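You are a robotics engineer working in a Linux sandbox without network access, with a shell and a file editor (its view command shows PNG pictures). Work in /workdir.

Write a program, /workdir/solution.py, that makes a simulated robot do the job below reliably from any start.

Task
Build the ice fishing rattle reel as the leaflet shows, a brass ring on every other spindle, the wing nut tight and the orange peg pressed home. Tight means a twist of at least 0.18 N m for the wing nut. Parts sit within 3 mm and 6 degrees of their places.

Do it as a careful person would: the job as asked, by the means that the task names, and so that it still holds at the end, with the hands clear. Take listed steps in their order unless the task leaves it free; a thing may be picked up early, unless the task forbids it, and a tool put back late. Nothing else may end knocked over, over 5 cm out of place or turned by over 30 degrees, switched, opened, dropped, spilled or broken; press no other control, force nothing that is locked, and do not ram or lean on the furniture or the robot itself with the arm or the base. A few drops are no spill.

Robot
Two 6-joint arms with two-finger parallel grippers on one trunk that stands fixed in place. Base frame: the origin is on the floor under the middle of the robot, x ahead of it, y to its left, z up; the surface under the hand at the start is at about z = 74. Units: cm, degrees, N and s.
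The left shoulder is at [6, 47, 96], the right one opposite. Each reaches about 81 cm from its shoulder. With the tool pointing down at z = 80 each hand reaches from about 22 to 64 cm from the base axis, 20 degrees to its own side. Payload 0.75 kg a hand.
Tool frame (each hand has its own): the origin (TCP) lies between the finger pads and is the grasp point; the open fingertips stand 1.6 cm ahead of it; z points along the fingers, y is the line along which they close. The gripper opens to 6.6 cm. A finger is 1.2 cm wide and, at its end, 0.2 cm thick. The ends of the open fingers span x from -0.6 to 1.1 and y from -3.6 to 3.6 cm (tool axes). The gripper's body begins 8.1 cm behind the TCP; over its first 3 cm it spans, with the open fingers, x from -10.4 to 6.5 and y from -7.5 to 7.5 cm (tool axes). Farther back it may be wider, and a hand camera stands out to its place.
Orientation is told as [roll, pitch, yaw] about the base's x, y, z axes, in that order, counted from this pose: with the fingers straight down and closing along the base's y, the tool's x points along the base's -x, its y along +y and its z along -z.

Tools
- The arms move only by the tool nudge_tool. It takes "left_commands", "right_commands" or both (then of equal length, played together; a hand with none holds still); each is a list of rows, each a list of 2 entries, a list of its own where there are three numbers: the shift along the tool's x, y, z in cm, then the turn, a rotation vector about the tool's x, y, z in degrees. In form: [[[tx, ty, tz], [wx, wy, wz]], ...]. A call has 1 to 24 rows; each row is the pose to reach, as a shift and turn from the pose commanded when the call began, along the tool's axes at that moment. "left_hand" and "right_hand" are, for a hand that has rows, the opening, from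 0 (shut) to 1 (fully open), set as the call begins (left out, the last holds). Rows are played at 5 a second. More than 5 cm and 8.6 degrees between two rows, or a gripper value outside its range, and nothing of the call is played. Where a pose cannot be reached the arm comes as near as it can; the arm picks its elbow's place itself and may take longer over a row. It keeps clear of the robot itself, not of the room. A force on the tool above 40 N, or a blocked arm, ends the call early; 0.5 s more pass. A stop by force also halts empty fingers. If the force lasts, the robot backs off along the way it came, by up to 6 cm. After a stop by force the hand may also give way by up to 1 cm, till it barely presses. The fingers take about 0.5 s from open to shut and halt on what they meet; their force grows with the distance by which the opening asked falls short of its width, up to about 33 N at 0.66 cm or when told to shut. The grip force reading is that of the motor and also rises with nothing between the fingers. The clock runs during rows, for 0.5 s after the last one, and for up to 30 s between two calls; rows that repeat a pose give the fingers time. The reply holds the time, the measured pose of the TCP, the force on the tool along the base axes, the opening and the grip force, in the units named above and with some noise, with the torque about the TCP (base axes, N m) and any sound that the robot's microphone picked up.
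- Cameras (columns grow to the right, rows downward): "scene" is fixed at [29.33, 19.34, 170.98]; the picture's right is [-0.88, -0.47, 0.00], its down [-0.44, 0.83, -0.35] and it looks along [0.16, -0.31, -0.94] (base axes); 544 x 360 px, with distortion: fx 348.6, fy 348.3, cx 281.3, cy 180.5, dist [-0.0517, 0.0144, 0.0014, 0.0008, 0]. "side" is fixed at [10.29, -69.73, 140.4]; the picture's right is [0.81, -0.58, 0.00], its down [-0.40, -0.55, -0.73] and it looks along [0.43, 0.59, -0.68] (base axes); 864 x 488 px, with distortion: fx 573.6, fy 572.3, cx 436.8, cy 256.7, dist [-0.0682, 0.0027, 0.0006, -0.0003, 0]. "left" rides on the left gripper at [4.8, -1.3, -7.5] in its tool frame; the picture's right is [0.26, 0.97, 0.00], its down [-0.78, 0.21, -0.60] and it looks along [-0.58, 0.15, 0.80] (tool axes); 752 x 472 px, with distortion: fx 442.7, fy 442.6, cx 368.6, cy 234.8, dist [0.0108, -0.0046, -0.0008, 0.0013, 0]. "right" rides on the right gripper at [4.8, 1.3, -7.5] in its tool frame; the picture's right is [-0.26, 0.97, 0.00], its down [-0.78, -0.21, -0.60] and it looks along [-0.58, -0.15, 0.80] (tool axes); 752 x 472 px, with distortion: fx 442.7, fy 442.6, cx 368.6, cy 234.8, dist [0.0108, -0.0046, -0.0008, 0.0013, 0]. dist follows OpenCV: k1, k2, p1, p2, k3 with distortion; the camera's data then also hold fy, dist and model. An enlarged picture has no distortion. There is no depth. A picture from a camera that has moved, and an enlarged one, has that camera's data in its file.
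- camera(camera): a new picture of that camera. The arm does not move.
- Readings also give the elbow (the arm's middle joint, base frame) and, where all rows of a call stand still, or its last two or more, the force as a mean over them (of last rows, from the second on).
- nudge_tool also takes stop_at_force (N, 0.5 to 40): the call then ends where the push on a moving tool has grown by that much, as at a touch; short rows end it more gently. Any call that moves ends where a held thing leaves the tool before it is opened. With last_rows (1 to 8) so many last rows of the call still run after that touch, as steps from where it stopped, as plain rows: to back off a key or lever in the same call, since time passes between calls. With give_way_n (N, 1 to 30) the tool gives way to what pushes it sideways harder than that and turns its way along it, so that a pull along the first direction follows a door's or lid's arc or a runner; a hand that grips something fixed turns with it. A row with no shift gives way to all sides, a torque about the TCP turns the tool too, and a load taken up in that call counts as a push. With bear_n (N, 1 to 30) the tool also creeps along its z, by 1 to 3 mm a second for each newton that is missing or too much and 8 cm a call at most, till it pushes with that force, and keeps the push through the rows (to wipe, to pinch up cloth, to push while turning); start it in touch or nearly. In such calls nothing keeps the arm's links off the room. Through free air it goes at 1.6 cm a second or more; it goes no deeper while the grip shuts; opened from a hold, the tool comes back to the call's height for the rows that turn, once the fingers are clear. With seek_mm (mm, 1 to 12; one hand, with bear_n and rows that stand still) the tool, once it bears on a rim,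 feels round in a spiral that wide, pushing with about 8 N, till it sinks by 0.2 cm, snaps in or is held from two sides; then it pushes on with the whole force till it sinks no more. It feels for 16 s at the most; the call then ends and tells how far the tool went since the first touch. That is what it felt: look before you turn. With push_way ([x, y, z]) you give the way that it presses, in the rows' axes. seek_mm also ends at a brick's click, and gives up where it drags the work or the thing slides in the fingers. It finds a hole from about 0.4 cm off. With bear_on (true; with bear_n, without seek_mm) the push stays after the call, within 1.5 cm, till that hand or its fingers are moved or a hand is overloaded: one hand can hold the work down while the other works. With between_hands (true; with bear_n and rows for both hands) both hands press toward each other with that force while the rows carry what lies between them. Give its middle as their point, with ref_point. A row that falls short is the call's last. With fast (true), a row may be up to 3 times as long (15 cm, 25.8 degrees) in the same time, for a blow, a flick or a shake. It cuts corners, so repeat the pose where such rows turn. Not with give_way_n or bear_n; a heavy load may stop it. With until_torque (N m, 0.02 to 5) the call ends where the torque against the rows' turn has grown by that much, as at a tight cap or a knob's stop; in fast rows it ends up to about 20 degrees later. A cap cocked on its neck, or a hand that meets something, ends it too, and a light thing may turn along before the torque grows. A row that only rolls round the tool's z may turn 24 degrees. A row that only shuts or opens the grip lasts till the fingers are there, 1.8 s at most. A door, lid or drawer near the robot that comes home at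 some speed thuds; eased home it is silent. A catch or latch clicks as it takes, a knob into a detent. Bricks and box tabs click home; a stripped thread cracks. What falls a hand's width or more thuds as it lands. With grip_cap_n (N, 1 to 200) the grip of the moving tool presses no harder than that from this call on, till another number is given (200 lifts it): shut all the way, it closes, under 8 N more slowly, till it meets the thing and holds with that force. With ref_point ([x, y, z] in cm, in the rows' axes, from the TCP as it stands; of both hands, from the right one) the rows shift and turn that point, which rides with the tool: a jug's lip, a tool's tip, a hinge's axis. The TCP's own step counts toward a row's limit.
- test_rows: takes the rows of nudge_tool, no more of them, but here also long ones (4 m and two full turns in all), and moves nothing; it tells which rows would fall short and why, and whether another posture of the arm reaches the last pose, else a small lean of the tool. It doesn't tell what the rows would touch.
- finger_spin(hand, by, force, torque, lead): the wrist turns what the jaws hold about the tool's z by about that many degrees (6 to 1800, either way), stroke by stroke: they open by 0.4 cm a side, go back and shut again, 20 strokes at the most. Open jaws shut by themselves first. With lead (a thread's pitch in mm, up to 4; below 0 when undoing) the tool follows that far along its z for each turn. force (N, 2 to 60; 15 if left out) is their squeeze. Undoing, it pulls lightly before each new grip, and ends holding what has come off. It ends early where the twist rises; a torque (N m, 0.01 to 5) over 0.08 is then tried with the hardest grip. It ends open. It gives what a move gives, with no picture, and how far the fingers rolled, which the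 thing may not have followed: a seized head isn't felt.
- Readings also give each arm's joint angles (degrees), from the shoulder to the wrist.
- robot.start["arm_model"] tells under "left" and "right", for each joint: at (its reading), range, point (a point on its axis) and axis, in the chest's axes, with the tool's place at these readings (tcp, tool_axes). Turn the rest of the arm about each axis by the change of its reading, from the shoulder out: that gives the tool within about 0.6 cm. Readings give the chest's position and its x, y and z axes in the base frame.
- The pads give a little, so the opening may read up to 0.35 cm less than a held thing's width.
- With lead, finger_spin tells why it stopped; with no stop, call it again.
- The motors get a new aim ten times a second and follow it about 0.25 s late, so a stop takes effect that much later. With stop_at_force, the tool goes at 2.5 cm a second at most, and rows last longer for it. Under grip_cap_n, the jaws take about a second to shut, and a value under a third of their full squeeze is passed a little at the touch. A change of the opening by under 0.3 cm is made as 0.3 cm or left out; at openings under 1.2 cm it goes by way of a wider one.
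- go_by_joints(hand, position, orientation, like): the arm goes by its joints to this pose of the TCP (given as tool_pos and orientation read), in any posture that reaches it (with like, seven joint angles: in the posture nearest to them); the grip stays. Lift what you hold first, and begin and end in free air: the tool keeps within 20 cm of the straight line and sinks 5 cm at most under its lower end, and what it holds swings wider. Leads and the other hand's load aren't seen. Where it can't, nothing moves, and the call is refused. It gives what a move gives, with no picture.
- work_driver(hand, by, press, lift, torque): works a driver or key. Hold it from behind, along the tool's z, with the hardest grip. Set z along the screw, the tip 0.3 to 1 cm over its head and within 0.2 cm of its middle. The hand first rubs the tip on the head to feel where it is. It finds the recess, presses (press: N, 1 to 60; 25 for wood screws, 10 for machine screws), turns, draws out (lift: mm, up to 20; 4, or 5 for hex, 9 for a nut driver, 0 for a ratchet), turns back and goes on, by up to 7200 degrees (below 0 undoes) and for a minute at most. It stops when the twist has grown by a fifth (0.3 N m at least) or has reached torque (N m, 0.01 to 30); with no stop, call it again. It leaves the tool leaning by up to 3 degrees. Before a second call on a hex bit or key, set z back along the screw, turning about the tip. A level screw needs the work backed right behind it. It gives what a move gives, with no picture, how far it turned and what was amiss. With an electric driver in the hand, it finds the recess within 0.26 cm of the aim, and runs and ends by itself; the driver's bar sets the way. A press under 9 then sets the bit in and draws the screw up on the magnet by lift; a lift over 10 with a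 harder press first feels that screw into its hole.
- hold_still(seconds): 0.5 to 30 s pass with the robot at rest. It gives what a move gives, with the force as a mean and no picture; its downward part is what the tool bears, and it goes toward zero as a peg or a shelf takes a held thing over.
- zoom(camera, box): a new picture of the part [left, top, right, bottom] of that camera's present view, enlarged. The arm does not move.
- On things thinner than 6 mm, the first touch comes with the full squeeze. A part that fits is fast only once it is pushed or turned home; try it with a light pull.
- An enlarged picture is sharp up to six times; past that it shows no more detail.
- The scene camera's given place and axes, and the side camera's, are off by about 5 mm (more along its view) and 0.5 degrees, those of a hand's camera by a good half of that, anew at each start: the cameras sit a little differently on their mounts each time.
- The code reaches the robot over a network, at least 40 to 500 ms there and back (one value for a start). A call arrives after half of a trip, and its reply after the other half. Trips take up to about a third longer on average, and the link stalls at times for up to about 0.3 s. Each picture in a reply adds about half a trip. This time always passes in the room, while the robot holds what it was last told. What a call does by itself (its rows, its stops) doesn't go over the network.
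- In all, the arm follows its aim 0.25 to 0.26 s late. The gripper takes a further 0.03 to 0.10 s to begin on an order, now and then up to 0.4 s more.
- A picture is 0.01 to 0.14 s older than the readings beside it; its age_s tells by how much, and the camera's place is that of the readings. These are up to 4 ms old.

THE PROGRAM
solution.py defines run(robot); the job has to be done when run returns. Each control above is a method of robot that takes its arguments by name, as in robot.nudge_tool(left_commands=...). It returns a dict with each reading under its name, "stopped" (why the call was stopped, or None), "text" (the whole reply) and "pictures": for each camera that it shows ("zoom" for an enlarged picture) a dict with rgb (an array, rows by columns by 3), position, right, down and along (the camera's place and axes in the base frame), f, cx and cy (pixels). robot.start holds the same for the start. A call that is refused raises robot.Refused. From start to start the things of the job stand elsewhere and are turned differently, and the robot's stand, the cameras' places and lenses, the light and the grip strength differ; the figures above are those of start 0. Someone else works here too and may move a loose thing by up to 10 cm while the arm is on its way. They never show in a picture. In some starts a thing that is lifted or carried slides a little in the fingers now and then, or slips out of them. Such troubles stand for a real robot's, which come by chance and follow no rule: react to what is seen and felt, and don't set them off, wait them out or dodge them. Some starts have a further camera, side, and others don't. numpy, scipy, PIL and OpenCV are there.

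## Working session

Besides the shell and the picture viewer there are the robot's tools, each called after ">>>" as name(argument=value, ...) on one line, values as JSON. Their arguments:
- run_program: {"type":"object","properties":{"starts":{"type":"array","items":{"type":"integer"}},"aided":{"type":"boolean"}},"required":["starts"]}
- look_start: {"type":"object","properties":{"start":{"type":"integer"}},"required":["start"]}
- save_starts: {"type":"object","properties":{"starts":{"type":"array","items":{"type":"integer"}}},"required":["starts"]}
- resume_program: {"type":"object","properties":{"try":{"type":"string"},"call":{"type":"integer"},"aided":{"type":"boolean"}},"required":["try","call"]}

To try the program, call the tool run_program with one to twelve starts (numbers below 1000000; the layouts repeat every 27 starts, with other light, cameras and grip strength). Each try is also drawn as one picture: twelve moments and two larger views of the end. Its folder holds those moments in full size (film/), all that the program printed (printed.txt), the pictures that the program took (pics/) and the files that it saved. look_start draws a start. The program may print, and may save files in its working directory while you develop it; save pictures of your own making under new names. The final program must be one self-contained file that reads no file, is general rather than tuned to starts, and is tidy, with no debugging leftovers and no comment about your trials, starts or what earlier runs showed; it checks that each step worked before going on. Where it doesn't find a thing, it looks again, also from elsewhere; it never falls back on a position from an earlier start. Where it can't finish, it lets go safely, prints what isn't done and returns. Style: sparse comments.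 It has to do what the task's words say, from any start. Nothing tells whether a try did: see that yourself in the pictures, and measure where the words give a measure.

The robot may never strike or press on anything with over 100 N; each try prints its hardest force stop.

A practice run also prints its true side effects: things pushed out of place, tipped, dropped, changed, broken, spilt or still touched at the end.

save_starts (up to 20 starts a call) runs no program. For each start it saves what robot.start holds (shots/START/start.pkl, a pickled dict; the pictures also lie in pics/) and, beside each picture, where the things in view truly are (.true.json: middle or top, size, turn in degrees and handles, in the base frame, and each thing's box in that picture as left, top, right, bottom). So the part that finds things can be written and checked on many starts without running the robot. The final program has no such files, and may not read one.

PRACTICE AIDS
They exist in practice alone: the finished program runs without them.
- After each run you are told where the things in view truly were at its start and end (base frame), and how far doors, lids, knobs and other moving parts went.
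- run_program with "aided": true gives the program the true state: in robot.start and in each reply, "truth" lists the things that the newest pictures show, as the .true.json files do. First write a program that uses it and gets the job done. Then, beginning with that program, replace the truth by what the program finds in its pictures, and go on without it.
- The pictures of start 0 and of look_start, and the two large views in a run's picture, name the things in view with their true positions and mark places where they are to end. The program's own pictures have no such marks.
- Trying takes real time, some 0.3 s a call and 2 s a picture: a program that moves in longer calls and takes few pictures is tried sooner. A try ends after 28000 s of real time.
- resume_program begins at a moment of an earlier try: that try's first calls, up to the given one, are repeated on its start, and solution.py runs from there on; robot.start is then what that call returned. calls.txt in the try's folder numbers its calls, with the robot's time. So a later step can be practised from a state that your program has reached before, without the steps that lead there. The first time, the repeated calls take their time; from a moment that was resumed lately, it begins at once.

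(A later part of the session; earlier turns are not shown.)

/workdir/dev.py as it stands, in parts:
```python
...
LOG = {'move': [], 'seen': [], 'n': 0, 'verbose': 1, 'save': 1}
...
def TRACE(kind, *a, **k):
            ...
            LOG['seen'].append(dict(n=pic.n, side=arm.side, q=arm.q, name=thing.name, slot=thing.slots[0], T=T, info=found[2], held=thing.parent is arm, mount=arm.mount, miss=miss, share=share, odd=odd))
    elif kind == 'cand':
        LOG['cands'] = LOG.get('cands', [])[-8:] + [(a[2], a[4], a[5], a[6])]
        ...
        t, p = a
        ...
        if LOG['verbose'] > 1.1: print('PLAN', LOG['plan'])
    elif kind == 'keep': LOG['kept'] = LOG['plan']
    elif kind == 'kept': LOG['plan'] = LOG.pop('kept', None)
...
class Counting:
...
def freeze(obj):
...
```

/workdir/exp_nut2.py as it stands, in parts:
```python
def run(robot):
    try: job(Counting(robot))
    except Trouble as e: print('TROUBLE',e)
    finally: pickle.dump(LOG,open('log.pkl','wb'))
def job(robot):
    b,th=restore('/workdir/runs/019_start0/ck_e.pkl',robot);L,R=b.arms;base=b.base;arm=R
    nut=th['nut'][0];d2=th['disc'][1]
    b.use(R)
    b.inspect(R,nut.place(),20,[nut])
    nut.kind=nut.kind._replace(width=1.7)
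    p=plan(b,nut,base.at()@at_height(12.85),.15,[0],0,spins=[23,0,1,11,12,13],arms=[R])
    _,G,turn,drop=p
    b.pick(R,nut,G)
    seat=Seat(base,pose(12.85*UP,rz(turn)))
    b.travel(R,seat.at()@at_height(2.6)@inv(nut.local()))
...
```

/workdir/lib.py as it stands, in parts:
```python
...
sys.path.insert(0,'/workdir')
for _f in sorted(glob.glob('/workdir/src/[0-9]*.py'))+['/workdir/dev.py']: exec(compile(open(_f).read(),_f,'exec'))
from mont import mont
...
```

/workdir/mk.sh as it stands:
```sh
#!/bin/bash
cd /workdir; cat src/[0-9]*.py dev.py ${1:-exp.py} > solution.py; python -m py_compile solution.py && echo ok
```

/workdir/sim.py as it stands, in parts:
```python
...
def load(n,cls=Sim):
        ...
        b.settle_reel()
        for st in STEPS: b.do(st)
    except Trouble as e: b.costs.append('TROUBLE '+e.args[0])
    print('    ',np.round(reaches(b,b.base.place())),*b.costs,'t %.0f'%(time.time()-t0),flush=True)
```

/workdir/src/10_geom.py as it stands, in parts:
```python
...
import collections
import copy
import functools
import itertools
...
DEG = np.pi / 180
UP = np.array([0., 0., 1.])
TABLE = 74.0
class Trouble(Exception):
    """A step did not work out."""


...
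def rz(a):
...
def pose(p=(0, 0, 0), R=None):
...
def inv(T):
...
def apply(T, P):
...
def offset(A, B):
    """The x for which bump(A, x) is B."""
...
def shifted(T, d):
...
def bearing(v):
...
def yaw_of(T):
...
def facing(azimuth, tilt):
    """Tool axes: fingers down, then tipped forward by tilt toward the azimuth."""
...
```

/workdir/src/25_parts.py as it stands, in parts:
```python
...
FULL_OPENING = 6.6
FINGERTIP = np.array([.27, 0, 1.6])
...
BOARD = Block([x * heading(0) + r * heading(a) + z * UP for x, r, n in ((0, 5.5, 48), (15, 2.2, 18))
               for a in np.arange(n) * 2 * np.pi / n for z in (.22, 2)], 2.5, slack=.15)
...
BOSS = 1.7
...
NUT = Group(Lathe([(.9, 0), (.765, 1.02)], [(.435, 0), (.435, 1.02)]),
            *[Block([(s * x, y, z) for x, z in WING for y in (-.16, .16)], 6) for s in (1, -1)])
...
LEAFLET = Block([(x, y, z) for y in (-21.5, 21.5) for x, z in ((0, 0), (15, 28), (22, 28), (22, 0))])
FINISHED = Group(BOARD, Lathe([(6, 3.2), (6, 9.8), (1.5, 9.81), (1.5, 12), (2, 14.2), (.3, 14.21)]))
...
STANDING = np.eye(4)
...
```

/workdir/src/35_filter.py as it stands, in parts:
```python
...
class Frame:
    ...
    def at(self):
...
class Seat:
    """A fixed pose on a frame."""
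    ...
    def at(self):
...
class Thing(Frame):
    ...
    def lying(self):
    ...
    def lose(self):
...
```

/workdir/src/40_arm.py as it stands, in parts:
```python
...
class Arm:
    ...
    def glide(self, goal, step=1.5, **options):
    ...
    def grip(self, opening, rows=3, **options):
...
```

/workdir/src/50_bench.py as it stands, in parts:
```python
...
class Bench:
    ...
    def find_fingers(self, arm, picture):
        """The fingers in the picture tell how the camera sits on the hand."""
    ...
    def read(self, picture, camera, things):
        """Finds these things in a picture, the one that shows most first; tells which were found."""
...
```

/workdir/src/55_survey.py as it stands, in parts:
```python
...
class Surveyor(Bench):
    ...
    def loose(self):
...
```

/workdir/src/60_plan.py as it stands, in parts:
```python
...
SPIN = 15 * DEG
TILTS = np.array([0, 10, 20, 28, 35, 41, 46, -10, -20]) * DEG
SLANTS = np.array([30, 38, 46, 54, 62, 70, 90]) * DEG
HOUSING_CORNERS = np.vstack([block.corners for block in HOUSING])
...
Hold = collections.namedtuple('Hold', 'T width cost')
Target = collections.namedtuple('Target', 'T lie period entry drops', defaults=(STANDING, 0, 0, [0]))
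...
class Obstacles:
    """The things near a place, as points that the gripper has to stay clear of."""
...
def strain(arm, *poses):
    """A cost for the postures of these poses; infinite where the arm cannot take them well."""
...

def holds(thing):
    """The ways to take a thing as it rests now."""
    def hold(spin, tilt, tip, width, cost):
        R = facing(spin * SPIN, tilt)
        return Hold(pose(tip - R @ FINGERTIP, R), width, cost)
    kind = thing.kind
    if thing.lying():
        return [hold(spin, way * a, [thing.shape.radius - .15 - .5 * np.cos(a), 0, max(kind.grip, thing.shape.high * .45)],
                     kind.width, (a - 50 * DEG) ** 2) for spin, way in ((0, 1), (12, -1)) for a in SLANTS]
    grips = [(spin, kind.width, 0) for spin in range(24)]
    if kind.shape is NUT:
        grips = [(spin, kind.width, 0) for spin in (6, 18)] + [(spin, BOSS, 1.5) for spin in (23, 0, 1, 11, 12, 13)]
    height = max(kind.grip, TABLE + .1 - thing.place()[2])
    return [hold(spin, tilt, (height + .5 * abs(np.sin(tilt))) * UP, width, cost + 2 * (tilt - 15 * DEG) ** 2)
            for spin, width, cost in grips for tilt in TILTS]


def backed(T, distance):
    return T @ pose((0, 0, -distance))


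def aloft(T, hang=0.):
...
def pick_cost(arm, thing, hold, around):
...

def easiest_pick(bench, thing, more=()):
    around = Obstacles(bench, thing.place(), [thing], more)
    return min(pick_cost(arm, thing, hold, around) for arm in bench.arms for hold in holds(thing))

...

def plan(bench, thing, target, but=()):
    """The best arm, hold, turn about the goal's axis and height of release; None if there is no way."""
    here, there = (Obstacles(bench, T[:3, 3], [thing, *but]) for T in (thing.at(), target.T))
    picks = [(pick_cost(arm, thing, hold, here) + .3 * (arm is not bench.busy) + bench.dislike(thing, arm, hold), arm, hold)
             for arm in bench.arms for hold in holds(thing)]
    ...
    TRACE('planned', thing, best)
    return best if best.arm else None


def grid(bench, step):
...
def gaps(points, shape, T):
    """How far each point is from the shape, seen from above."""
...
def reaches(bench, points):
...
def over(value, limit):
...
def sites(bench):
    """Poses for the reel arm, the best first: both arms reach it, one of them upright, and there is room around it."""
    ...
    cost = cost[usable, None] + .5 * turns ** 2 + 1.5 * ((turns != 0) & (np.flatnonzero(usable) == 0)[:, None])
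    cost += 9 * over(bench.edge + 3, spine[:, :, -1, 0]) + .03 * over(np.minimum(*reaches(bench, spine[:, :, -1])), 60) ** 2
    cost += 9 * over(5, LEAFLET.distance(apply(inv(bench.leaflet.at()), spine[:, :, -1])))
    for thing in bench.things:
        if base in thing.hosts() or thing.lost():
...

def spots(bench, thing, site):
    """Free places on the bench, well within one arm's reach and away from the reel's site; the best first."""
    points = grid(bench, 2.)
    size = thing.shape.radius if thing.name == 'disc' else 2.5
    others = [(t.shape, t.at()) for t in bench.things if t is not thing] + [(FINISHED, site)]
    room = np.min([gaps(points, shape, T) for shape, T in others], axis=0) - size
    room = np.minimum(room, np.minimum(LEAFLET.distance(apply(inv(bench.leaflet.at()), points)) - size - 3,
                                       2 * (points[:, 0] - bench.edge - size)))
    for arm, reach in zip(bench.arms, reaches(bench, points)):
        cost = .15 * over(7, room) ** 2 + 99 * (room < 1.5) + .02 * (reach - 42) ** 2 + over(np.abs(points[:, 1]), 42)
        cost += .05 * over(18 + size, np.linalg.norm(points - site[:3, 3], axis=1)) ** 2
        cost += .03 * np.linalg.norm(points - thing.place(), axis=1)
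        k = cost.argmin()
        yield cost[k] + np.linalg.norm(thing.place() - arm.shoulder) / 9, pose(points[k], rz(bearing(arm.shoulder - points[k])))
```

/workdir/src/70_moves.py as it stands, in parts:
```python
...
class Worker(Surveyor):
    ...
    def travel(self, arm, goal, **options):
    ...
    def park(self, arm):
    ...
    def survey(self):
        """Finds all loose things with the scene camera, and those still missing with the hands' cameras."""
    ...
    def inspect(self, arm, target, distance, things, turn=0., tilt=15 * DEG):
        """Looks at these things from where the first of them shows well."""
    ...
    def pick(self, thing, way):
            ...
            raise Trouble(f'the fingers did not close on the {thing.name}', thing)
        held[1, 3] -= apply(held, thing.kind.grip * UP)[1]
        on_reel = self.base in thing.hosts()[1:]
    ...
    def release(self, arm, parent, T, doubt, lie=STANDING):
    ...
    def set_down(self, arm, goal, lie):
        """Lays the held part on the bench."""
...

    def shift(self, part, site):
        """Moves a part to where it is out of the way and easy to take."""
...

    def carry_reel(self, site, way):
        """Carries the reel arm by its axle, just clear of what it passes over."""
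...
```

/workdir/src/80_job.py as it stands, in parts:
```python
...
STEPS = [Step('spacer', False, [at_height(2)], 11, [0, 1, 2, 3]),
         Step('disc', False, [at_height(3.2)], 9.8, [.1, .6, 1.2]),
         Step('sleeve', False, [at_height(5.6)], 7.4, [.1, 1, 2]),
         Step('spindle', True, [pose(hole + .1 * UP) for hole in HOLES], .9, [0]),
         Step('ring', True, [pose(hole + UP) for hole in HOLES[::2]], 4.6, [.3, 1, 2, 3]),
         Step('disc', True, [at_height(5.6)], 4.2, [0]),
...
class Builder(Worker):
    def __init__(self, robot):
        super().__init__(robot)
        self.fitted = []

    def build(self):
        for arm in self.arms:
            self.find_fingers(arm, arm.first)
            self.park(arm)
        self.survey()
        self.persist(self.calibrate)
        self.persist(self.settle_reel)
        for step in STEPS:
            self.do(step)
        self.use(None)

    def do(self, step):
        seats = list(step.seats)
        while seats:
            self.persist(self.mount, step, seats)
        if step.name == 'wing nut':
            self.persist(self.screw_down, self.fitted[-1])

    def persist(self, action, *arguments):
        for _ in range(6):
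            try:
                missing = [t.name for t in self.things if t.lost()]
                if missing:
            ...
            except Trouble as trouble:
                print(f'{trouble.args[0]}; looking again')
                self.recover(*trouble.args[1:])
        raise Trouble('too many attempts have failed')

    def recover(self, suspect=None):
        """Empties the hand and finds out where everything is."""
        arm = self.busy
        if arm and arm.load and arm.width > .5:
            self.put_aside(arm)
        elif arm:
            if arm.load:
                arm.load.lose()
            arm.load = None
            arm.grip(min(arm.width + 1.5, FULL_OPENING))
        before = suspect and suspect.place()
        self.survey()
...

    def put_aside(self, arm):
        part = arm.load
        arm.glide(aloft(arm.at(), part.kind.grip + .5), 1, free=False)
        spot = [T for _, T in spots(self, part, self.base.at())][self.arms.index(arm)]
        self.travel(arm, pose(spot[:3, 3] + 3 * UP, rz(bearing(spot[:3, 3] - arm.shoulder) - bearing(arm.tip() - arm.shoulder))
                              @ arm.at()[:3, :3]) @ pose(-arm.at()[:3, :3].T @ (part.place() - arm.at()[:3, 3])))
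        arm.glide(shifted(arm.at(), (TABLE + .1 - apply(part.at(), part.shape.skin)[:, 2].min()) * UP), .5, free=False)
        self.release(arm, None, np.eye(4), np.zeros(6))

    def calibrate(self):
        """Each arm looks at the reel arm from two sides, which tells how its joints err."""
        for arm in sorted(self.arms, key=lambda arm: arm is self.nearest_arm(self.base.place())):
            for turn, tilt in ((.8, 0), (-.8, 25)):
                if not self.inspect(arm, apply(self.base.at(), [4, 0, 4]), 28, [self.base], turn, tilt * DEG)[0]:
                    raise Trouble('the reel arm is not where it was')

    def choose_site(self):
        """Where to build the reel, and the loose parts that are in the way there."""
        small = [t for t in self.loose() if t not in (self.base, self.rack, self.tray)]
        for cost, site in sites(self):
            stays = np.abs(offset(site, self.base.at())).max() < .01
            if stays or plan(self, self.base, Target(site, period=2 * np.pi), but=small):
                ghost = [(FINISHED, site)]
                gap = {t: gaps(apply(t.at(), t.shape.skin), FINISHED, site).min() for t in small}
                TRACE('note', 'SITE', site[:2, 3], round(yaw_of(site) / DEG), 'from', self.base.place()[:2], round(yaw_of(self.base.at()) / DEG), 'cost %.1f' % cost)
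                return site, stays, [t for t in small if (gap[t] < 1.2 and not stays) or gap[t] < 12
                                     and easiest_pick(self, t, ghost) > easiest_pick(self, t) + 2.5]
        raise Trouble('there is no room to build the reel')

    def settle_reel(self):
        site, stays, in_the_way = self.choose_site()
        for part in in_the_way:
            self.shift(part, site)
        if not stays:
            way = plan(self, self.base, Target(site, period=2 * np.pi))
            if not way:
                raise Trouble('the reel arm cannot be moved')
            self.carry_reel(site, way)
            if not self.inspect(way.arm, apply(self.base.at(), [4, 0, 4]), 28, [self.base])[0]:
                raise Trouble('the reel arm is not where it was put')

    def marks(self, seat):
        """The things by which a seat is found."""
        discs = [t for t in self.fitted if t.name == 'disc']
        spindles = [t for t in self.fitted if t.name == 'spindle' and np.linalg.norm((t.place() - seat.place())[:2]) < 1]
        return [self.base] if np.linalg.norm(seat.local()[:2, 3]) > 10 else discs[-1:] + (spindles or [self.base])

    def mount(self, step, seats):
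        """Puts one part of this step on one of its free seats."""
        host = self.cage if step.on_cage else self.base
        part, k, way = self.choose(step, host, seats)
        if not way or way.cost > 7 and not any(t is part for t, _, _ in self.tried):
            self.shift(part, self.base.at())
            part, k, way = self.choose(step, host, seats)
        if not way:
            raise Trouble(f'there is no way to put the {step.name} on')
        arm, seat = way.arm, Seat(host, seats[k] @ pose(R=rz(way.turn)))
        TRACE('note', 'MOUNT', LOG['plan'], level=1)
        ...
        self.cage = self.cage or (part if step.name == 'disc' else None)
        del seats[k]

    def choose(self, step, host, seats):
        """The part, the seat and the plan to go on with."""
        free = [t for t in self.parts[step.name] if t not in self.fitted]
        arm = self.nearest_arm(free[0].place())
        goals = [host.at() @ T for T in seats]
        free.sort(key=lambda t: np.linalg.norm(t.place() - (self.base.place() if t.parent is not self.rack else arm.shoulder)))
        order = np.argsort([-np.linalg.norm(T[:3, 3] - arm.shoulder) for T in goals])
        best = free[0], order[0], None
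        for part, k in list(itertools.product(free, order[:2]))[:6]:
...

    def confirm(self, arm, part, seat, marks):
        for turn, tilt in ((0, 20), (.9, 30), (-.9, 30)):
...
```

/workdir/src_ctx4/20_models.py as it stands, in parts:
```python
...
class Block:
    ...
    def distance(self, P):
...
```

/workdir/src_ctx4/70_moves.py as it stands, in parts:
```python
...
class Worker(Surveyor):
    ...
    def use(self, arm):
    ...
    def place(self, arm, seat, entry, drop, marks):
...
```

```bash
cd /workdir && python - <<'EOF'
import re
def sub(path, old, new, cnt=1):
    s=open(path).read()
    assert s.count(old)>=1, (path, old)
    open(path,'w').write(s.replace(old,new,cnt))
p='src/60_plan.py'
sub(p,'''def plan(bench, thing, target, but=()):
    """The best arm, hold, turn about the goal's axis and height of release; None if there is no way."""
    here, there = (Obstacles(bench, T[:3, 3], [thing, *but]) for T in (thing.at(), target.T))
''','''def plan(bench, thing, target, but=(), more=()):
    """The best arm, hold, turn about the goal's axis and height of release; no arm if there is no way."""
    here, there = (Obstacles(bench, T[:3, 3], [thing, *but], more) for T in (thing.at(), target.T))
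''')
sub(p,"    return best if best.arm else None\n","    return best\n")
sub(p,'''def easiest_pick(bench, thing, more=()):
    around = Obstacles(bench, thing.place(), [thing], more)
''','''def easiest_pick(bench, thing, but=(), more=()):
    around = Obstacles(bench, thing.place(), [thing, *but], more)
''')
sub(p,'''    cost += 9 * over(bench.edge + 3, spine[:, :, -1, 0]) + .03 * over(np.minimum(*reaches(bench, spine[:, :, -1])), 60) ** 2
    cost += 9 * over(5, LEAFLET.distance(apply(inv(bench.leaflet.at()), spine[:, :, -1])))
''','''    tail = spine[:, :, -1]
    cost += 9 * over(bench.edge + 3, tail[..., 0]) + 9 * over(5, LEAFLET.distance(apply(inv(bench.leaflet.at()), tail)))
    fetch = np.array(reaches(bench, bench.parts['peg'][0].place()))
    cost += np.min([.1 * over(r, 59) ** 2 + min(.1 * over(f, 58) ** 2, 4) for r, f in zip(reaches(bench, tail), fetch)], axis=0)
''')
s=open(p).read()
s=s[:s.index('def spots(')]+'''def spots(bench, thing, site):
    """Free places away from the reel's site as (cost, the arm that brings the thing, pose), the best first."""
    points = grid(bench, 2.)
    size = thing.shape.radius if thing.name == 'disc' else 2.5
    others = [(t.shape, t.at()) for t in bench.things if t is not thing] + [(FINISHED, site)]
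    room = np.min([gaps(points, shape, T) for shape, T in others], axis=0) - size
    room = np.minimum(room, np.minimum(LEAFLET.distance(apply(inv(bench.leaflet.at()), points)) - size - 3,
                                       2 * (points[:, 0] - bench.edge - size)))
    common = .15 * over(7, room) ** 2 + 99 * (room < 1.5) + over(np.abs(points[:, 1]), 42)
    common += .05 * over(18 + size, np.linalg.norm(points - site[:3, 3], axis=1)) ** 2
    common += .03 * np.linalg.norm(points - thing.place(), axis=1)
    found = []
    for (bring, near), (fetch, far) in itertools.product(zip(bench.arms, reaches(bench, points)), repeat=2):
        cost = common + .015 * (far - 43) ** 2 + .06 * over(near, 56) ** 2
        for _ in range(3):
            k = cost.argmin()
            found.append((cost[k], bring, pose(points[k], rz(bearing(fetch.shoulder - points[k])))))
            cost += 99 * (np.linalg.norm(points - points[k], axis=1) < 7)
    return sorted((spot for spot in found if spot[0] < 99), key=lambda spot: spot[0])
'''
open(p,'w').write(s)

p='src/70_moves.py'
s=open(p).read()
a=s.index('    def shift(');b=s.index('    def carry_reel')
s=s[:a]+'''    def shift(self, part, site, outlook, limit=np.inf):
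        """Moves a part to a free place, unless outlook, the cost of using a part, is over the limit everywhere."""
        lie = part.lie if part.name in ('peg', 'spindle') else STANDING
        turns, period = ((0,), 0) if lie is STANDING else ((90, -90, 55, -55, 125, -125), 2 * np.pi)
        best, double = (np.inf, None, None), copy.copy(part)
        for (cost, _, spot), turn in itertools.product(spots(self, part, site), turns):
            double.parent, double.base, double.lie = None, spot @ pose(R=rz(turn * DEG)), lie
            later = outlook(double) if cost + 2 < best[0] else np.inf
            if later < limit:
                way = plan(self, part, Target(double.base, lie, period))
                if cost + way.cost + 2 * later < best[0]:
                    best = cost + way.cost + 2 * later, way, double.base @ pose(R=rz(way.turn))
                    TRACE('keep')
        _, way, goal = best
        if way:
            TRACE('kept')
            TRACE('note', 'SHIFT', LOG['plan'], 'to', goal[:2, 3])
            self.pick(part, way)
            self.set_down(way.arm, goal, lie)

'''+s[b:]
open(p,'w').write(s)

p='src/80_job.py'
s=open(p).read()
a=s.index('    def put_aside(');b=s.index('    def calibrate')
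s=s[:a]+'''    def put_aside(self, arm):
        """Lays the held part on the bench much as it is held."""
        part, tip = arm.load, arm.tip()
        goal = shifted(arm.at(), (TABLE + .1 - apply(part.at(), part.shape.skin)[:, 2].min()) * UP)
        if part is not self.base:
            spot = next(T[:3, 3] for _, bring, T in spots(self, part, self.base.at()) if bring is arm)
            R = rz(bearing(spot - arm.shoulder) - bearing(tip - arm.shoulder)) @ goal[:3, :3]
            goal = pose(np.r_[spot[:2], apply(goal, FINGERTIP)[2]] - R @ FINGERTIP, R)
            arm.glide(aloft(arm.at(), part.kind.grip + .5), 1, free=False)
            self.travel(arm, shifted(goal, 2.5 * UP))
        arm.glide(goal, .5, free=False)
        self.release(arm, None, np.eye(4), np.zeros(6))

'''+s[b:]
a=s.index('    def choose_site(');b=s.index('    def marks')
s=s[:a]+'''    def choose_site(self):
        """Where to build the reel, whether it is there already, and the loose parts that are in the way."""
        small = [t for t in self.loose() if t not in (self.base, self.rack, self.tray)]
        for cost, site in sites(self):
            stays = np.abs(offset(site, self.base.at())).max() < .01
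            if stays or plan(self, self.base, Target(site, period=2 * np.pi), but=small).arm:
                gap = {t: gaps(apply(t.at(), t.shape.skin), FINISHED, site).min() for t in small}
                TRACE('note', 'SITE', site[:2, 3], round(yaw_of(site) / DEG), 'from', self.base.place()[:2], round(yaw_of(self.base.at()) / DEG), 'cost %.1f' % cost)
                return site, stays, [t for t in small if (gap[t] < 1.2 and not stays) or gap[t] < 12
                                     and self.outlook(t, site, t) > easiest_pick(self, t) + 3]
        raise Trouble('there is no room to build the reel')

    def outlook(self, part, site, double):
        """The cost of taking a part from its double's place once the reel stands at the site."""
        scene = dict(but=[part, self.base], more=[(FINISHED, site)])
        if part.name == 'peg':
            return plan(self, double, Target(site @ STEPS[-1].seats[0], entry=STEPS[-1].entry), **scene).cost
        return easiest_pick(self, double, **scene)

    def settle_reel(self):
        site, stays, in_the_way = self.choose_site()
        for part in in_the_way:
            self.shift(part, site, functools.partial(self.outlook, part, site))
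        if not stays:
            way = plan(self, self.base, Target(site, period=2 * np.pi))
            if not way.arm or min(gaps(apply(t.at(), t.shape.skin), BOARD, site).min() for t in self.things[1:]) < .6:
                raise Trouble('the reel arm cannot be moved')
            self.carry_reel(site, way)
            if not self.inspect(way.arm, apply(self.base.at(), [4, 0, 4]), 28, [self.base])[0]:
                raise Trouble('the reel arm is not where it was put')

'''+s[b:]
open(p,'w').write(s)
sub(p,'''        part, k, way = self.choose(step, host, seats)
        if not way or way.cost > 7 and not any(t is part for t, _, _ in self.tried):
            self.shift(part, self.base.at())
            part, k, way = self.choose(step, host, seats)
        if not way:
            raise Trouble(f'there is no way to put the {step.name} on')
''','''        way, part, k, target = self.choose(step, host, seats)
        if way.cost > 7:
            self.shift(part, self.base.at(), lambda double: plan(self, double, target, but=[part]).cost, way.cost - 3)
            way, part, k, target = self.choose(step, host, seats)
        if not way.arm:
            raise Trouble(f'there is no way to put the {step.name} on')
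''')
s=open(p).read()
a=s.index('        best = free[0], order[0], None');b=s.index('    def confirm')
s=s[:a]+'''        best = None
        for part, k in list(itertools.product(free, order[:2]))[:6]:
            target = Target(goals[k], STANDING, part.period if step.on_cage else 0, step.entry, step.drops)
            way = plan(self, part, target)
            if not best or way.cost < best[0].cost:
                best = way, part, k, target
                TRACE('keep')
            if way.cost < 3:
                break
        TRACE('kept')
        return best

'''+s[b:]
s=s.replace('"""The part, the seat and the plan to go on with."""','"""The plan, the part, and the seat\'s number and target to go on with."""')
open(p,'w').write(s)
EOF
(timeout 560 python sim.py 27 28 29 30 31 32 33 34 35 36 37 38 282 > v/simA.txt 2>&1 &) ; timeout 560 python sim.py 283 284 285 286 287 288 289 290 291 292 293 294 295 > v/simB.txt 2>&1; sleep 5; cat v/simA.txt v/simB.txt
```

```text
0 SITE [32.  6.] -37 from [47.46 -3.86] -82 cost 3.8
SHIFT sleeve (34,9) l tilt 10 w 2.6 drop 0 cost 0.3 to [48. 38.]
     [49. 59.] sleL0* reeR0* spaL2 disL1 sleL0 spiR1 spiR1 spiR0 spiR0 spiR0 spiR0 rinR1 rinR3 rinR1 disL1 wasR3 colR3 winR0 pegR1 t 18
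1 SITE [33.64  7.  ] -133 from [36.91 13.33] -88 cost 4.7
     [49. 61.] reeL0* spaL1 disL1 sleL0 spiR2 spiL2 spiR1 spiR0 spiR0 spiR0 rinL1 rinR3 rinR1 disL0 wasL2 colL3 winR2 TROUBLE there is no way to put the peg on t 50
2 SITE [41.82 -8.  ] 103 from [55.17 -5.06] 133 cost 2.7
SHIFT peg (32,-3) r tilt -90 w 1.6 drop 0 cost 1.1 to [ 25.82 -14.  ]
     [66. 53.] pegR1* reeR0* spaL1 disL1 sleR0 spiR0 spiR0 spiR0 spiR0 spiR0 spiR0 rinL1 rinR1 rinR1 disL1 wasR3 colR3 winL1 pegL1 t 46
3 SITE [33.82  5.  ] -87 from [35.4  13.67] -87 cost 1.7
     [50. 59.] reeL0* spaL1 disL1 sleL0 spiR1 spiR1 spiR0 spiR0 spiR0 spiR0 rinL1 rinR2 rinR1 disL0 wasL2 colL3 winR0 pegR1 t 21
4 SITE [39.  6.] -168 from [56.36 20.61] -123 cost 8.9
SHIFT ring (32,4) r tilt 10 w 2.3 drop 0 cost 0.3 to [ 40. -20.]
SHIFT ring (37,2) r tilt 10 w 2.3 drop 0 cost 0.0 to [ 46. -30.]
     [53. 62.] rinR0* rinR0* reeL0* spaR1 disL1 sleL0 spiR2 spiR2 spiR0 spiR0 spiR0 spiR0 rinL2 rinR2 rinR1 disL0 wasR3 colR3 winR0 TROUBLE there is no way to put the peg on t 58
5 SITE [31.45  7.  ] -43 from [45.56 13.31] -43 cost 3.4
SHIFT wing nut (33,2) r tilt 10 w 3.9 drop 0 cost 0.3 to [ 45.45 -28.  ]
     [47. 60.] winR0* reeL0* spaL2 disL1 sleL0 spiR1 spiR1 spiR0 spiR0 spiR0 spiR1 rinR2 rinR1 rinR3 disL0 wasR3 colR3 winR1 pegR2 t 17
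6 SITE [38.07  8.34] -94 from [38.07  8.34] -94 cost 1.2
SHIFT peg (50,-37) r tilt 90 w 1.6 drop 0 cost 0.6 to [ 48.45 -38.  ]
     [50. 64.] spaR1 disL1 sleL0 spiR2 spiR2 spiR1 spiR1 spiR0 spiR0 rinL1 rinR2 rinR0 disL0 wasL2 colR4 winR1 pegR1* pegR1 t 29
7 SITE [36.  5.] -66 from [44.85 17.  ] -66 cost 1.9
SHIFT peg (30,-26) r tilt -90 w 1.6 drop 0 cost 0.7 to [ 47. -34.]
     [52. 60.] reeL0* spaR1 disL1 sleL0 spiR2 spiR1 spiR1 spiR0 spiR0 spiR0 rinL1 rinL1 rinR1 disL0 wasL2 colL3 winR1 pegR1* pegR1 t 41
8 SITE [37.  5.] -45 from [39.89 12.23] -90 cost 2.1
SHIFT peg (43,-14) r tilt 90 w 1.6 drop 0 cost 1.1 to [ 48. -40.]
     [52. 61.] pegR1* reeL0* spaR1 disL1 sleL0 spiR1 spiR1 spiR1 spiR0 spiR0 spiR0 rinR3 rinR3 rinR1 disL0 wasR3 colR3 winL3b pegR3 t 36
9 SITE [26.18 -1.  ] 3 from [48.87 14.32] -72 cost 4.6
SHIFT peg (34,14) l tilt 70 w 1.6 drop 0 cost 0.5 to [34.18 18.  ]
SHIFT ring (31,1) l tilt 10 w 2.3 drop 0 cost 0.0 to [46.18 36.  ]
     [52. 50.] pegL1* rinL0* reeL0* spaL2 disL1 sleL0 spiR0 spiR0 spiR0 spiR0 spiR0 spiR0 rinR1 rinL1 rinR1 disL0 wasR3 colR3 winR0 pegL1 t 33
10 SITE [38.09  5.  ] 167 from [44.35 11.34] 107 cost 2.5
SHIFT peg (47,-21) r tilt 90 w 1.6 drop 0 cost 0.9 to [ 45.09 -26.  ]
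     [53. 61.] reeL0* spaR2 disL1 sleL0 spiR2 spiR2 spiR0 spiR0 spiR0 spiR0 rinL1 rinL1 rinR1 disL0 wasR3 colR3 winL2b pegR1* pegR1 t 35
11 SITE [39.09  8.  ] -105 from [42.91 29.54] -90 cost 5.5
SHIFT ring (38,-3) r tilt 10 w 2.3 drop 0 cost 0.3 to [ 44.09 -24.  ]
     [51. 64.] rinR0* reeL0* spaL2 disL0 sleL0 spiL1 spiL1 spiR1 spiR0 spiL1 spiL1 rinL0 rinR3 rinR1 TROUBLE there is no way to put the disc on t 32
13 SITE [ 41.04 -10.18] -168 from [ 41.04 -10.18] -168 cost 1.1
     [67. 51.] spaL1 disL1 sleL1 spiR0 spiR0 spiR0 spiR0 spiR0 spiR0 rinL1 rinR2 rinR1 disL1 wasR3 colR3 winR0 pegR1 t 22
14 SITE [25.36 -4.  ] 96 from [51.23 -5.56] 96 cost 4.9
SHIFT peg (38,-13) r tilt -90 w 1.6 drop 0 cost 1.6 to [ 47.36 -38.  ]
SHIFT ring (28,-8) l tilt 10 w 2.3 drop 0 cost 0.5 to [35.36 16.  ]
     [55. 47.] pegR2* rinL0* reeR0* spaR2 disL1 sleL0 spiR0 spiR0 spiR0 spiR0 spiR0 spiR0 rinL1 rinR1 rinR1 disL0 wasR3 colR3 winL0 pegR2 t 42
15 SITE [38.45  6.  ] -159 from [52.67 -0.17] -144 cost 6.4
     [52. 62.] reeR1* spaL2 disL1 sleL0 spiR2 spiR1 spiR1 spiR0 spiR0 spiR0 rinL1 rinR3 rinR0 disL0 wasR3 colR4 winR1 pegR2 t 17
16 SITE [39.82 -7.  ] 122 from [ 47.65 -11.8 ] 92 cost 3.6
SHIFT wing nut (35,-3) l tilt 10 w 3.9 drop 0 cost 0.3 to [46.82 36.  ]
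SHIFT ring (63,4) l tilt 46 w 2.3 drop 0 cost 6.0 to [40.82 20.  ]
     [64. 52.] winL0* reeR0* spaR2 disL1 sleR0 spiR0 spiR0 spiR0 spiR0 spiR0 spiR0 rinR1 rinR1 rinL6* rinL2 disL0 wasR2 colR3 winL2b pegR1 t 50
17 SITE [28.18  0.  ] -9 from [45.33  0.18] -9 cost 3.4
SHIFT ring (31,0) l tilt 10 w 2.3 drop 0 cost 0.3 to [44.18 18.  ]
     [52. 52.] rinL0* reeL0* spaL2 disL1 sleL0 spiR0 spiR0 spiR0 spiR0 spiR0 spiR0 rinR1 rinR1 rinL1 disL0 wasR2 colR3 winR2 pegR1 t 24
18 SITE [38.09  4.  ] 157 from [47.67  1.32] 97 cost 2.8
SHIFT peg (36,-15) r tilt 90 w 1.6 drop 0 cost 1.3 to [ 42.09 -24.  ]
     [54. 60.] pegR1* reeR0* spaL2 disL1 sleL0 spiR1 spiR1 spiR0 spiR0 spiR0 spiR0 rinL1 rinL1 rinR2 disL0 wasL3 colL3 winL2b pegR1 t 25
19 SITE [40.64 -7.  ] 153 from [52.43 -0.11] -177 cost 2.3
     [64. 53.] reeL1* spaL1 disL1 sleR0 spiR0 spiR0 spiR0 spiR0 spiR0 spiR0 rinR1 rinL1 rinR1 disL1 wasL2 colL3 winL1 pegR2 t 26
20 SITE [38.27  5.  ] -135 from [44.02 15.48] -90 cost 5.9
SHIFT peg (37,8) l tilt -90 w 1.6 drop 0 cost 1.0 to [47.27 42.  ]
SHIFT spacer (31,6) r tilt 10 w 2.2 drop 0 cost 0.3 to [ 47.27 -40.  ]
     [53. 61.] pegL1* spaR0* reeL0* spaR2 disL1 sleL0 spiR2 spiR2 spiR0 spiR0 spiR0 spiR0 rinL1 rinR1 rinR1 disL0 wasR3 colR3 winL1 pegL1 t 38
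21 SITE [39.73 -5.  ] 170 from [48.25  3.62] -175 cost 2.7
SHIFT ring (45,-13) r tilt 10 w 2.3 drop 0 cost 0.6 to [ 48.73 -40.  ]
     [62. 54.] rinR1* reeL0* spaL1 disL1 sleL0 spiR0 spiR0 spiR0 spiR0 spiR0 spiR0 rinR1 rinR1 rinR1 disL0 wasR3 colR3 winR0 pegR1 t 33
22 SITE [38.18 -5.  ] 121 from [ 58.77 -13.17] 121 cost 2.4
SHIFT peg (30,-15) r tilt -90 w 1.6 drop 0 cost 1.0 to [ 45.18 -42.  ]
     [61. 53.] pegR1* reeR0* spaL2 disL1 sleL0 spiR0 spiR0 spiR0 spiR0 spiR0 spiR0 rinR1 rinR1 rinR1 disL0 wasR3 colR3 winL2b pegR2 t 29
23 SITE [39.91  5.  ] 179 from [52.7  -2.47] 179 cost 4.4
SHIFT spacer (39,7) r tilt 20 w 2.2 drop 0 cost 0.9 to [ 48.91 -40.  ]
SHIFT peg (33,-23) r tilt -90 w 1.6 drop 0 cost 1.0 to [ 44.91 -32.  ]
     [54. 62.] spaR1* reeR0* spaR1 disL1 sleL0 spiR2 spiR2 spiR0 spiR0 spiR0 spiR0 rinR3 rinR1 rinR0 disL0 wasR3 colR3 winL2 pegR1* pegR1 t 36
24 SITE [39.64  6.  ] 165 from [53.65  6.9 ] 180 cost 4.4
SHIFT peg (34,15) l tilt 70 w 1.6 drop 0 cost 0.7 to [38.64 26.  ]
     [53. 63.] pegL1* reeL0* spaL2 disL0 sleL0 spiR2 spiR2 spiR0 spiR0 spiR0 spiR0 rinL1 rinR2 rinR1 disL0 wasR3 colR3 winL0 pegL1 t 33
25 SITE [37.18 -5.  ] 119 from [39.98 -5.98] 89 cost 2.0
SHIFT peg (32,-37) r tilt -90 w 1.6 drop 0 cost 1.3 to [ 50.18 -42.  ]
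     [61. 52.] reeR0* spaR2 disL1 sleL0 spiR0 spiR0 spiR0 spiR0 spiR0 spiR0 rinR1 rinR1 rinR1 disL0 wasR2 colR3 winL2b pegR1* pegR1 t 38
```

```bash
cd /workdir && cat > p3.py <<'EOF'
from sim import *
for n,nm,i in ((28,'peg',0),(31,'peg',0),(38,'disc',0),(38,'disc',1)):
    b=load(n);t=b.parts[nm][i]
    print(n%27,nm,t.place(),'yaw',round(bearing(t.at()[:3,2 if nm=='peg' else 0])/DEG),'reach',np.round(reaches(b,t.place())),'edge',b.edge,'leaflet',b.leaflet.at()[:2,3],round(yaw_of(b.leaflet.at())/DEG))
    ar=Obstacles(b,t.place(),[t])
    for arm in b.arms:
        c=np.array([pick_cost(arm,t,h,ar) for h in holds(t)])
        print('  ',arm.side,c if nm=='peg' else c.reshape(24,-1).min(0))
        if nm=='peg': print('     strain',np.array([strain(arm,t.at()@h.T) for h in holds(t)]), np.array([ar.cost(t.at()@h.T,3) for h in holds(t)]))
EOF
python p3.py
```

```text
1 peg [49.05  0.94 74.8 ] yaw -11 reach [63. 64.] edge 19.63636363636364 leaflet [63.27 -0.32] 6
   left [inf inf inf inf inf inf inf inf inf inf inf inf inf inf]
     strain [inf inf inf inf inf inf inf inf inf inf inf inf inf inf] [inf inf inf inf inf inf  0. inf inf inf  0.  0.  0.  0.]
   right [inf inf inf inf inf inf inf inf inf inf inf inf inf inf]
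     strain [inf inf inf inf inf inf inf inf inf inf inf inf inf inf] [inf inf inf inf inf inf  0. inf inf inf  0.  0.  0.  0.]
4 peg [ 61.07 -16.    74.8 ] yaw 100 reach [84. 63.] edge 21.0 leaflet [69.65  9.87] 6
   left [inf inf inf inf inf inf inf inf inf inf inf inf inf inf]
     strain [inf inf inf inf inf inf inf inf inf inf inf inf inf inf] [ inf  inf  inf  inf  inf  inf 1.14  inf  inf  inf  inf  inf  inf 0.67]
   right [inf inf inf inf inf inf inf inf inf inf inf inf inf inf]
     strain [inf inf inf inf inf inf inf inf inf inf inf inf inf inf] [ inf  inf  inf  inf  inf  inf 1.14  inf  inf  inf  inf  inf  inf 0.67]
11 disc [57.19 28.39 74.  ] yaw 5 reach [54. 91.] edge 21.090909090909093 leaflet [69.   31.07] 6
   left [0.14 0.02 0.02 0.36 0.72 0.99 1.25 0.56 0.97]
   right [inf inf inf inf inf inf inf inf inf]
11 disc [0. 0. 0.] yaw 0 reach [47. 47.] edge 21.090909090909093 leaflet [69.   31.07] 6
   left [0.14 0.02 0.21 0.57 0.84 1.05 1.29 0.38 0.81]
   right [0.14 0.02 0.21 0.57 0.84 1.05 1.29 0.38 0.81]
```

```bash
cd /workdir && cat > ed.py <<'EOF'
def sub(path, old, new, cnt=1):
    path='/workdir/src/'+path if '/' not in path else path
    s=open(path).read()
    assert s.count(old)>=1, (path, old)
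    assert cnt!=1 or s.count(old)==1, ('several', path, old)
    open(path,'w').write(s.replace(old,new))
def between(path, a, b, new):
    path='/workdir/src/'+path if '/' not in path else path
    s=open(path).read()
    assert s.count(a)==1, (path,a,s.count(a))
    i=s.index(a); j=s.index(b,i+1) if b else len(s)
    open(path,'w').write(s[:i]+new+s[j:])
EOF
python - <<'EOF'
from ed import *
between('60_plan.py','def holds(thing):','def backed(','''def holds(thing):
    """The ways to take a thing as it rests now."""
    def hold(R, tip, width, cost):
        return Hold(pose(tip - R @ FINGERTIP, R), width, cost)
    kind, shape = thing.kind, thing.shape
    if thing.lying():
        low = shape.radius - .15
        across = [hold(facing(spin, way * a), [low - .5 * abs(np.cos(a)), 0, max(kind.grip, shape.high * .45)], kind.width,
                       (a - 50 * DEG) ** 2) for spin, way in ((0, 1), (np.pi, -1)) for a in SLANTS]
        by_ends = [hold(facing(a, np.pi / 2) @ rz(way * np.pi / 2), [low - .5 * abs(np.sin(a)), 0, shape.high / 2], shape.high, 3)
                   for way in (1, -1) for a in np.arange(-3, 4) * SPIN]
        return across + by_ends * int(shape.high < FULL_OPENING - 1.2)
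    grips = [(spin, kind.width, 0) for spin in range(24)]
    if shape is NUT:
        grips = [(spin, kind.width, 0) for spin in (6, 18)] + [(spin, BOSS, 1.5) for spin in (23, 0, 1, 11, 12, 13)]
    height = max(kind.grip, TABLE + .1 - thing.place()[2])
    return [hold(facing(spin * SPIN, tilt), (height + .5 * abs(np.sin(tilt))) * UP, width, cost + 2 * (tilt - 15 * DEG) ** 2)
            for spin, width, cost in grips for tilt in TILTS]


''')
sub('60_plan.py','SLANTS = np.array([30, 38, 46, 54, 62, 70, 90]) * DEG','SLANTS = np.array([38, 46, 54, 62, 74, 90, 106, 120, 132]) * DEG')
sub('70_moves.py','held[1, 3] -= apply(held, thing.kind.grip * UP)[1]','held[1, 3] -= apply(held @ hold.T, FINGERTIP)[1]')
EOF
(timeout 560 python sim.py 28  > v/simA.txt 2>&1 &) ; timeout 560 python sim.py 31 > v/simB.txt 2>&1; sleep 15; cat v/simA.txt v/simB.txt
```

```text
1 SITE [33.64  7.  ] -133 from [36.91 13.33] -88 cost 4.7
SHIFT peg (49,1) l tilt -120 w 1.6 drop 0 cost 3.4 to [42.64 28.  ]
     [49. 61.] pegL3* reeL0* spaL1 disL1 sleL0 spiR2 spiL2 spiR1 spiR0 spiR0 spiR0 rinL1 rinR3 rinR1 disL0 wasL2 colL3 winR2 pegL1 t 42
4 SITE [39.  6.] -168 from [56.36 20.61] -123 cost 8.9
SHIFT ring (32,4) r tilt 10 w 2.3 drop 0 cost 0.3 to [ 40. -20.]
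SHIFT ring (37,2) r tilt 10 w 2.3 drop 0 cost 0.0 to [ 46. -30.]
SHIFT peg (61,-16) r tilt 90 w 5.25 drop 0 cost 4.2 to [ 44. -26.]
     [53. 62.] rinR0* rinR0* reeL0* spaR1 disL1 sleL0 spiR2 spiR2 spiR0 spiR0 spiR0 spiR0 rinL2 rinR2 rinR1 disL0 wasR3 colR3 winR0 pegR4* pegR1 t 46
```

```bash
cd /workdir && python - <<'EOF'
from ed import *
between('80_job.py','        self.fitted = []','    def persist(','''        self.fitted = []
        self.todo = [step._replace(seats=list(step.seats)) for step in STEPS]

    def prepare(self):
        for arm in self.arms:
            self.find_fingers(arm, arm.first)
            self.park(arm)
        self.survey()
        self.persist(self.calibrate)
        self.persist(self.settle_reel)

    def assemble(self):
        while self.todo:
            step = self.todo[0]
            while step.seats:
                self.persist(self.mount, step)
            if step.name == 'wing nut':
                self.persist(self.screw_down, self.fitted[-1])
            del self.todo[0]
        self.use(None)

''')
sub('80_job.py','''        for _ in range(6):
            try:
                missing''','''        TRACE('check', self, action)
        for _ in range(6):
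            try:
                missing''')
sub('80_job.py','def mount(self, step, seats):','def mount(self, step):')
sub('80_job.py','self.choose(step, host, seats)','self.choose(step, host)',9)
sub('80_job.py','Seat(host, seats[k] @','Seat(host, step.seats[k] @')
sub('80_job.py','del seats[k]','del step.seats[k]')
sub('80_job.py','def choose(self, step, host, seats):','def choose(self, step, host):')
sub('80_job.py','for T in seats]','for T in step.seats]')
sub('80_job.py','''    def recover(self, suspect=None):
        """Empties the hand and finds out where everything is."""
        arm = self.busy
        if arm and arm.load and arm.width > .5:
            self.put_aside(arm)
        elif arm:
            if arm.load:
                arm.load.lose()
            arm.load = None
            arm.grip(min(arm.width + 1.5, FULL_OPENING))
        before''','''    def let_go(self):
        arm = self.busy
        if arm and arm.load and arm.width > .5:
            self.put_aside(arm)
        elif arm:
            if arm.load:
                arm.load.lose()
            arm.load = None
            arm.grip(min(arm.width + 1.5, FULL_OPENING))

    def recover(self, suspect=None):
        """Empties the hand and finds out where everything is."""
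        self.let_go()
        before''')
open('src/90_run.py','w').write('''def run(robot):
    builder = Builder(robot)
    try:
        builder.prepare()
        builder.assemble()
        print('The rattle reel is built.')
    except (Trouble, robot.Refused) as trouble:
        print(f'Stopped: {trouble}. Not done: ' + ', '.join(step.name for step in builder.todo))
        with contextlib.suppress(Trouble, robot.Refused):
            builder.let_go()
            builder.use(None)


''')
sub('10_geom.py','import copy\n','import contextlib\nimport copy\n')
sub('10_geom.py','''    """A step did not work out."""
''','''    """A step did not work out; the suspect is a thing that may not be where it was thought to be."""

    def __init__(self, message, suspect=None):
        super().__init__(message)
        self.suspect = suspect
''')
sub('80_job.py','''                print(f'{trouble.args[0]}; looking again')
                self.recover(*trouble.args[1:])''','''                print(f'{trouble}; looking again')
                self.recover(trouble.suspect)''')
sub('80_job.py','def recover(self, suspect=None):','def recover(self, suspect):')
sub('/workdir/dev.py',"    elif kind == 'keep':","""    elif kind == 'check':
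        if LOG['save']:
            b = a[0]; n = b.robot.n
            open(f'ck_{n}.pkl', 'wb').write(freeze((n, LOG['n'], b)))
            print(f'== call {n} t {LOG.get("t", 0):.0f} pic {LOG["n"]}', a[1].__name__, b.todo[0].name if b.fitted else '')
    elif kind == 'keep':""")
sub('/workdir/sim.py',"        for st in STEPS: b.do(st)\n","        b.use=lambda a:None;b.assemble()\n")
EOF
cat > exp.py <<'EOF'
final_run = run
def run(robot):
    import traceback
    log = open('log.txt', 'w'); out = sys.stdout; brief = []
    class Tee:
        def write(s, x): log.write(x); log.flush(); brief.append(x)
        def flush(s): pass
    sys.stdout = Tee(); robot = Counting(robot)
    try:
        RESUME(robot) if 'RESUME' in globals() else final_run(robot)
    except Exception:
        print('CRASH', traceback.format_exc()[-900:])
    finally:
        sys.stdout = out
    pickle.dump({k: LOG[k] for k in ('move', 'seen')}, open('LOG.pkl', 'wb'))
    text = ''.join(brief); lines = text.split('\n')
    keep = [l for l in lines if any(w in l for w in ('looking again', 'Stopped', 'built', 'thud', 'crack', 'tight'))]
    print('\n'.join(l[:150] for l in keep[-8:]), text[text.index('CRASH'):] if 'CRASH' in text else '', f't {LOG.get("t", 0):.0f} calls {robot.n} pics {LOG["n"]}')
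EOF
./mk.sh
```

```text
ok
```

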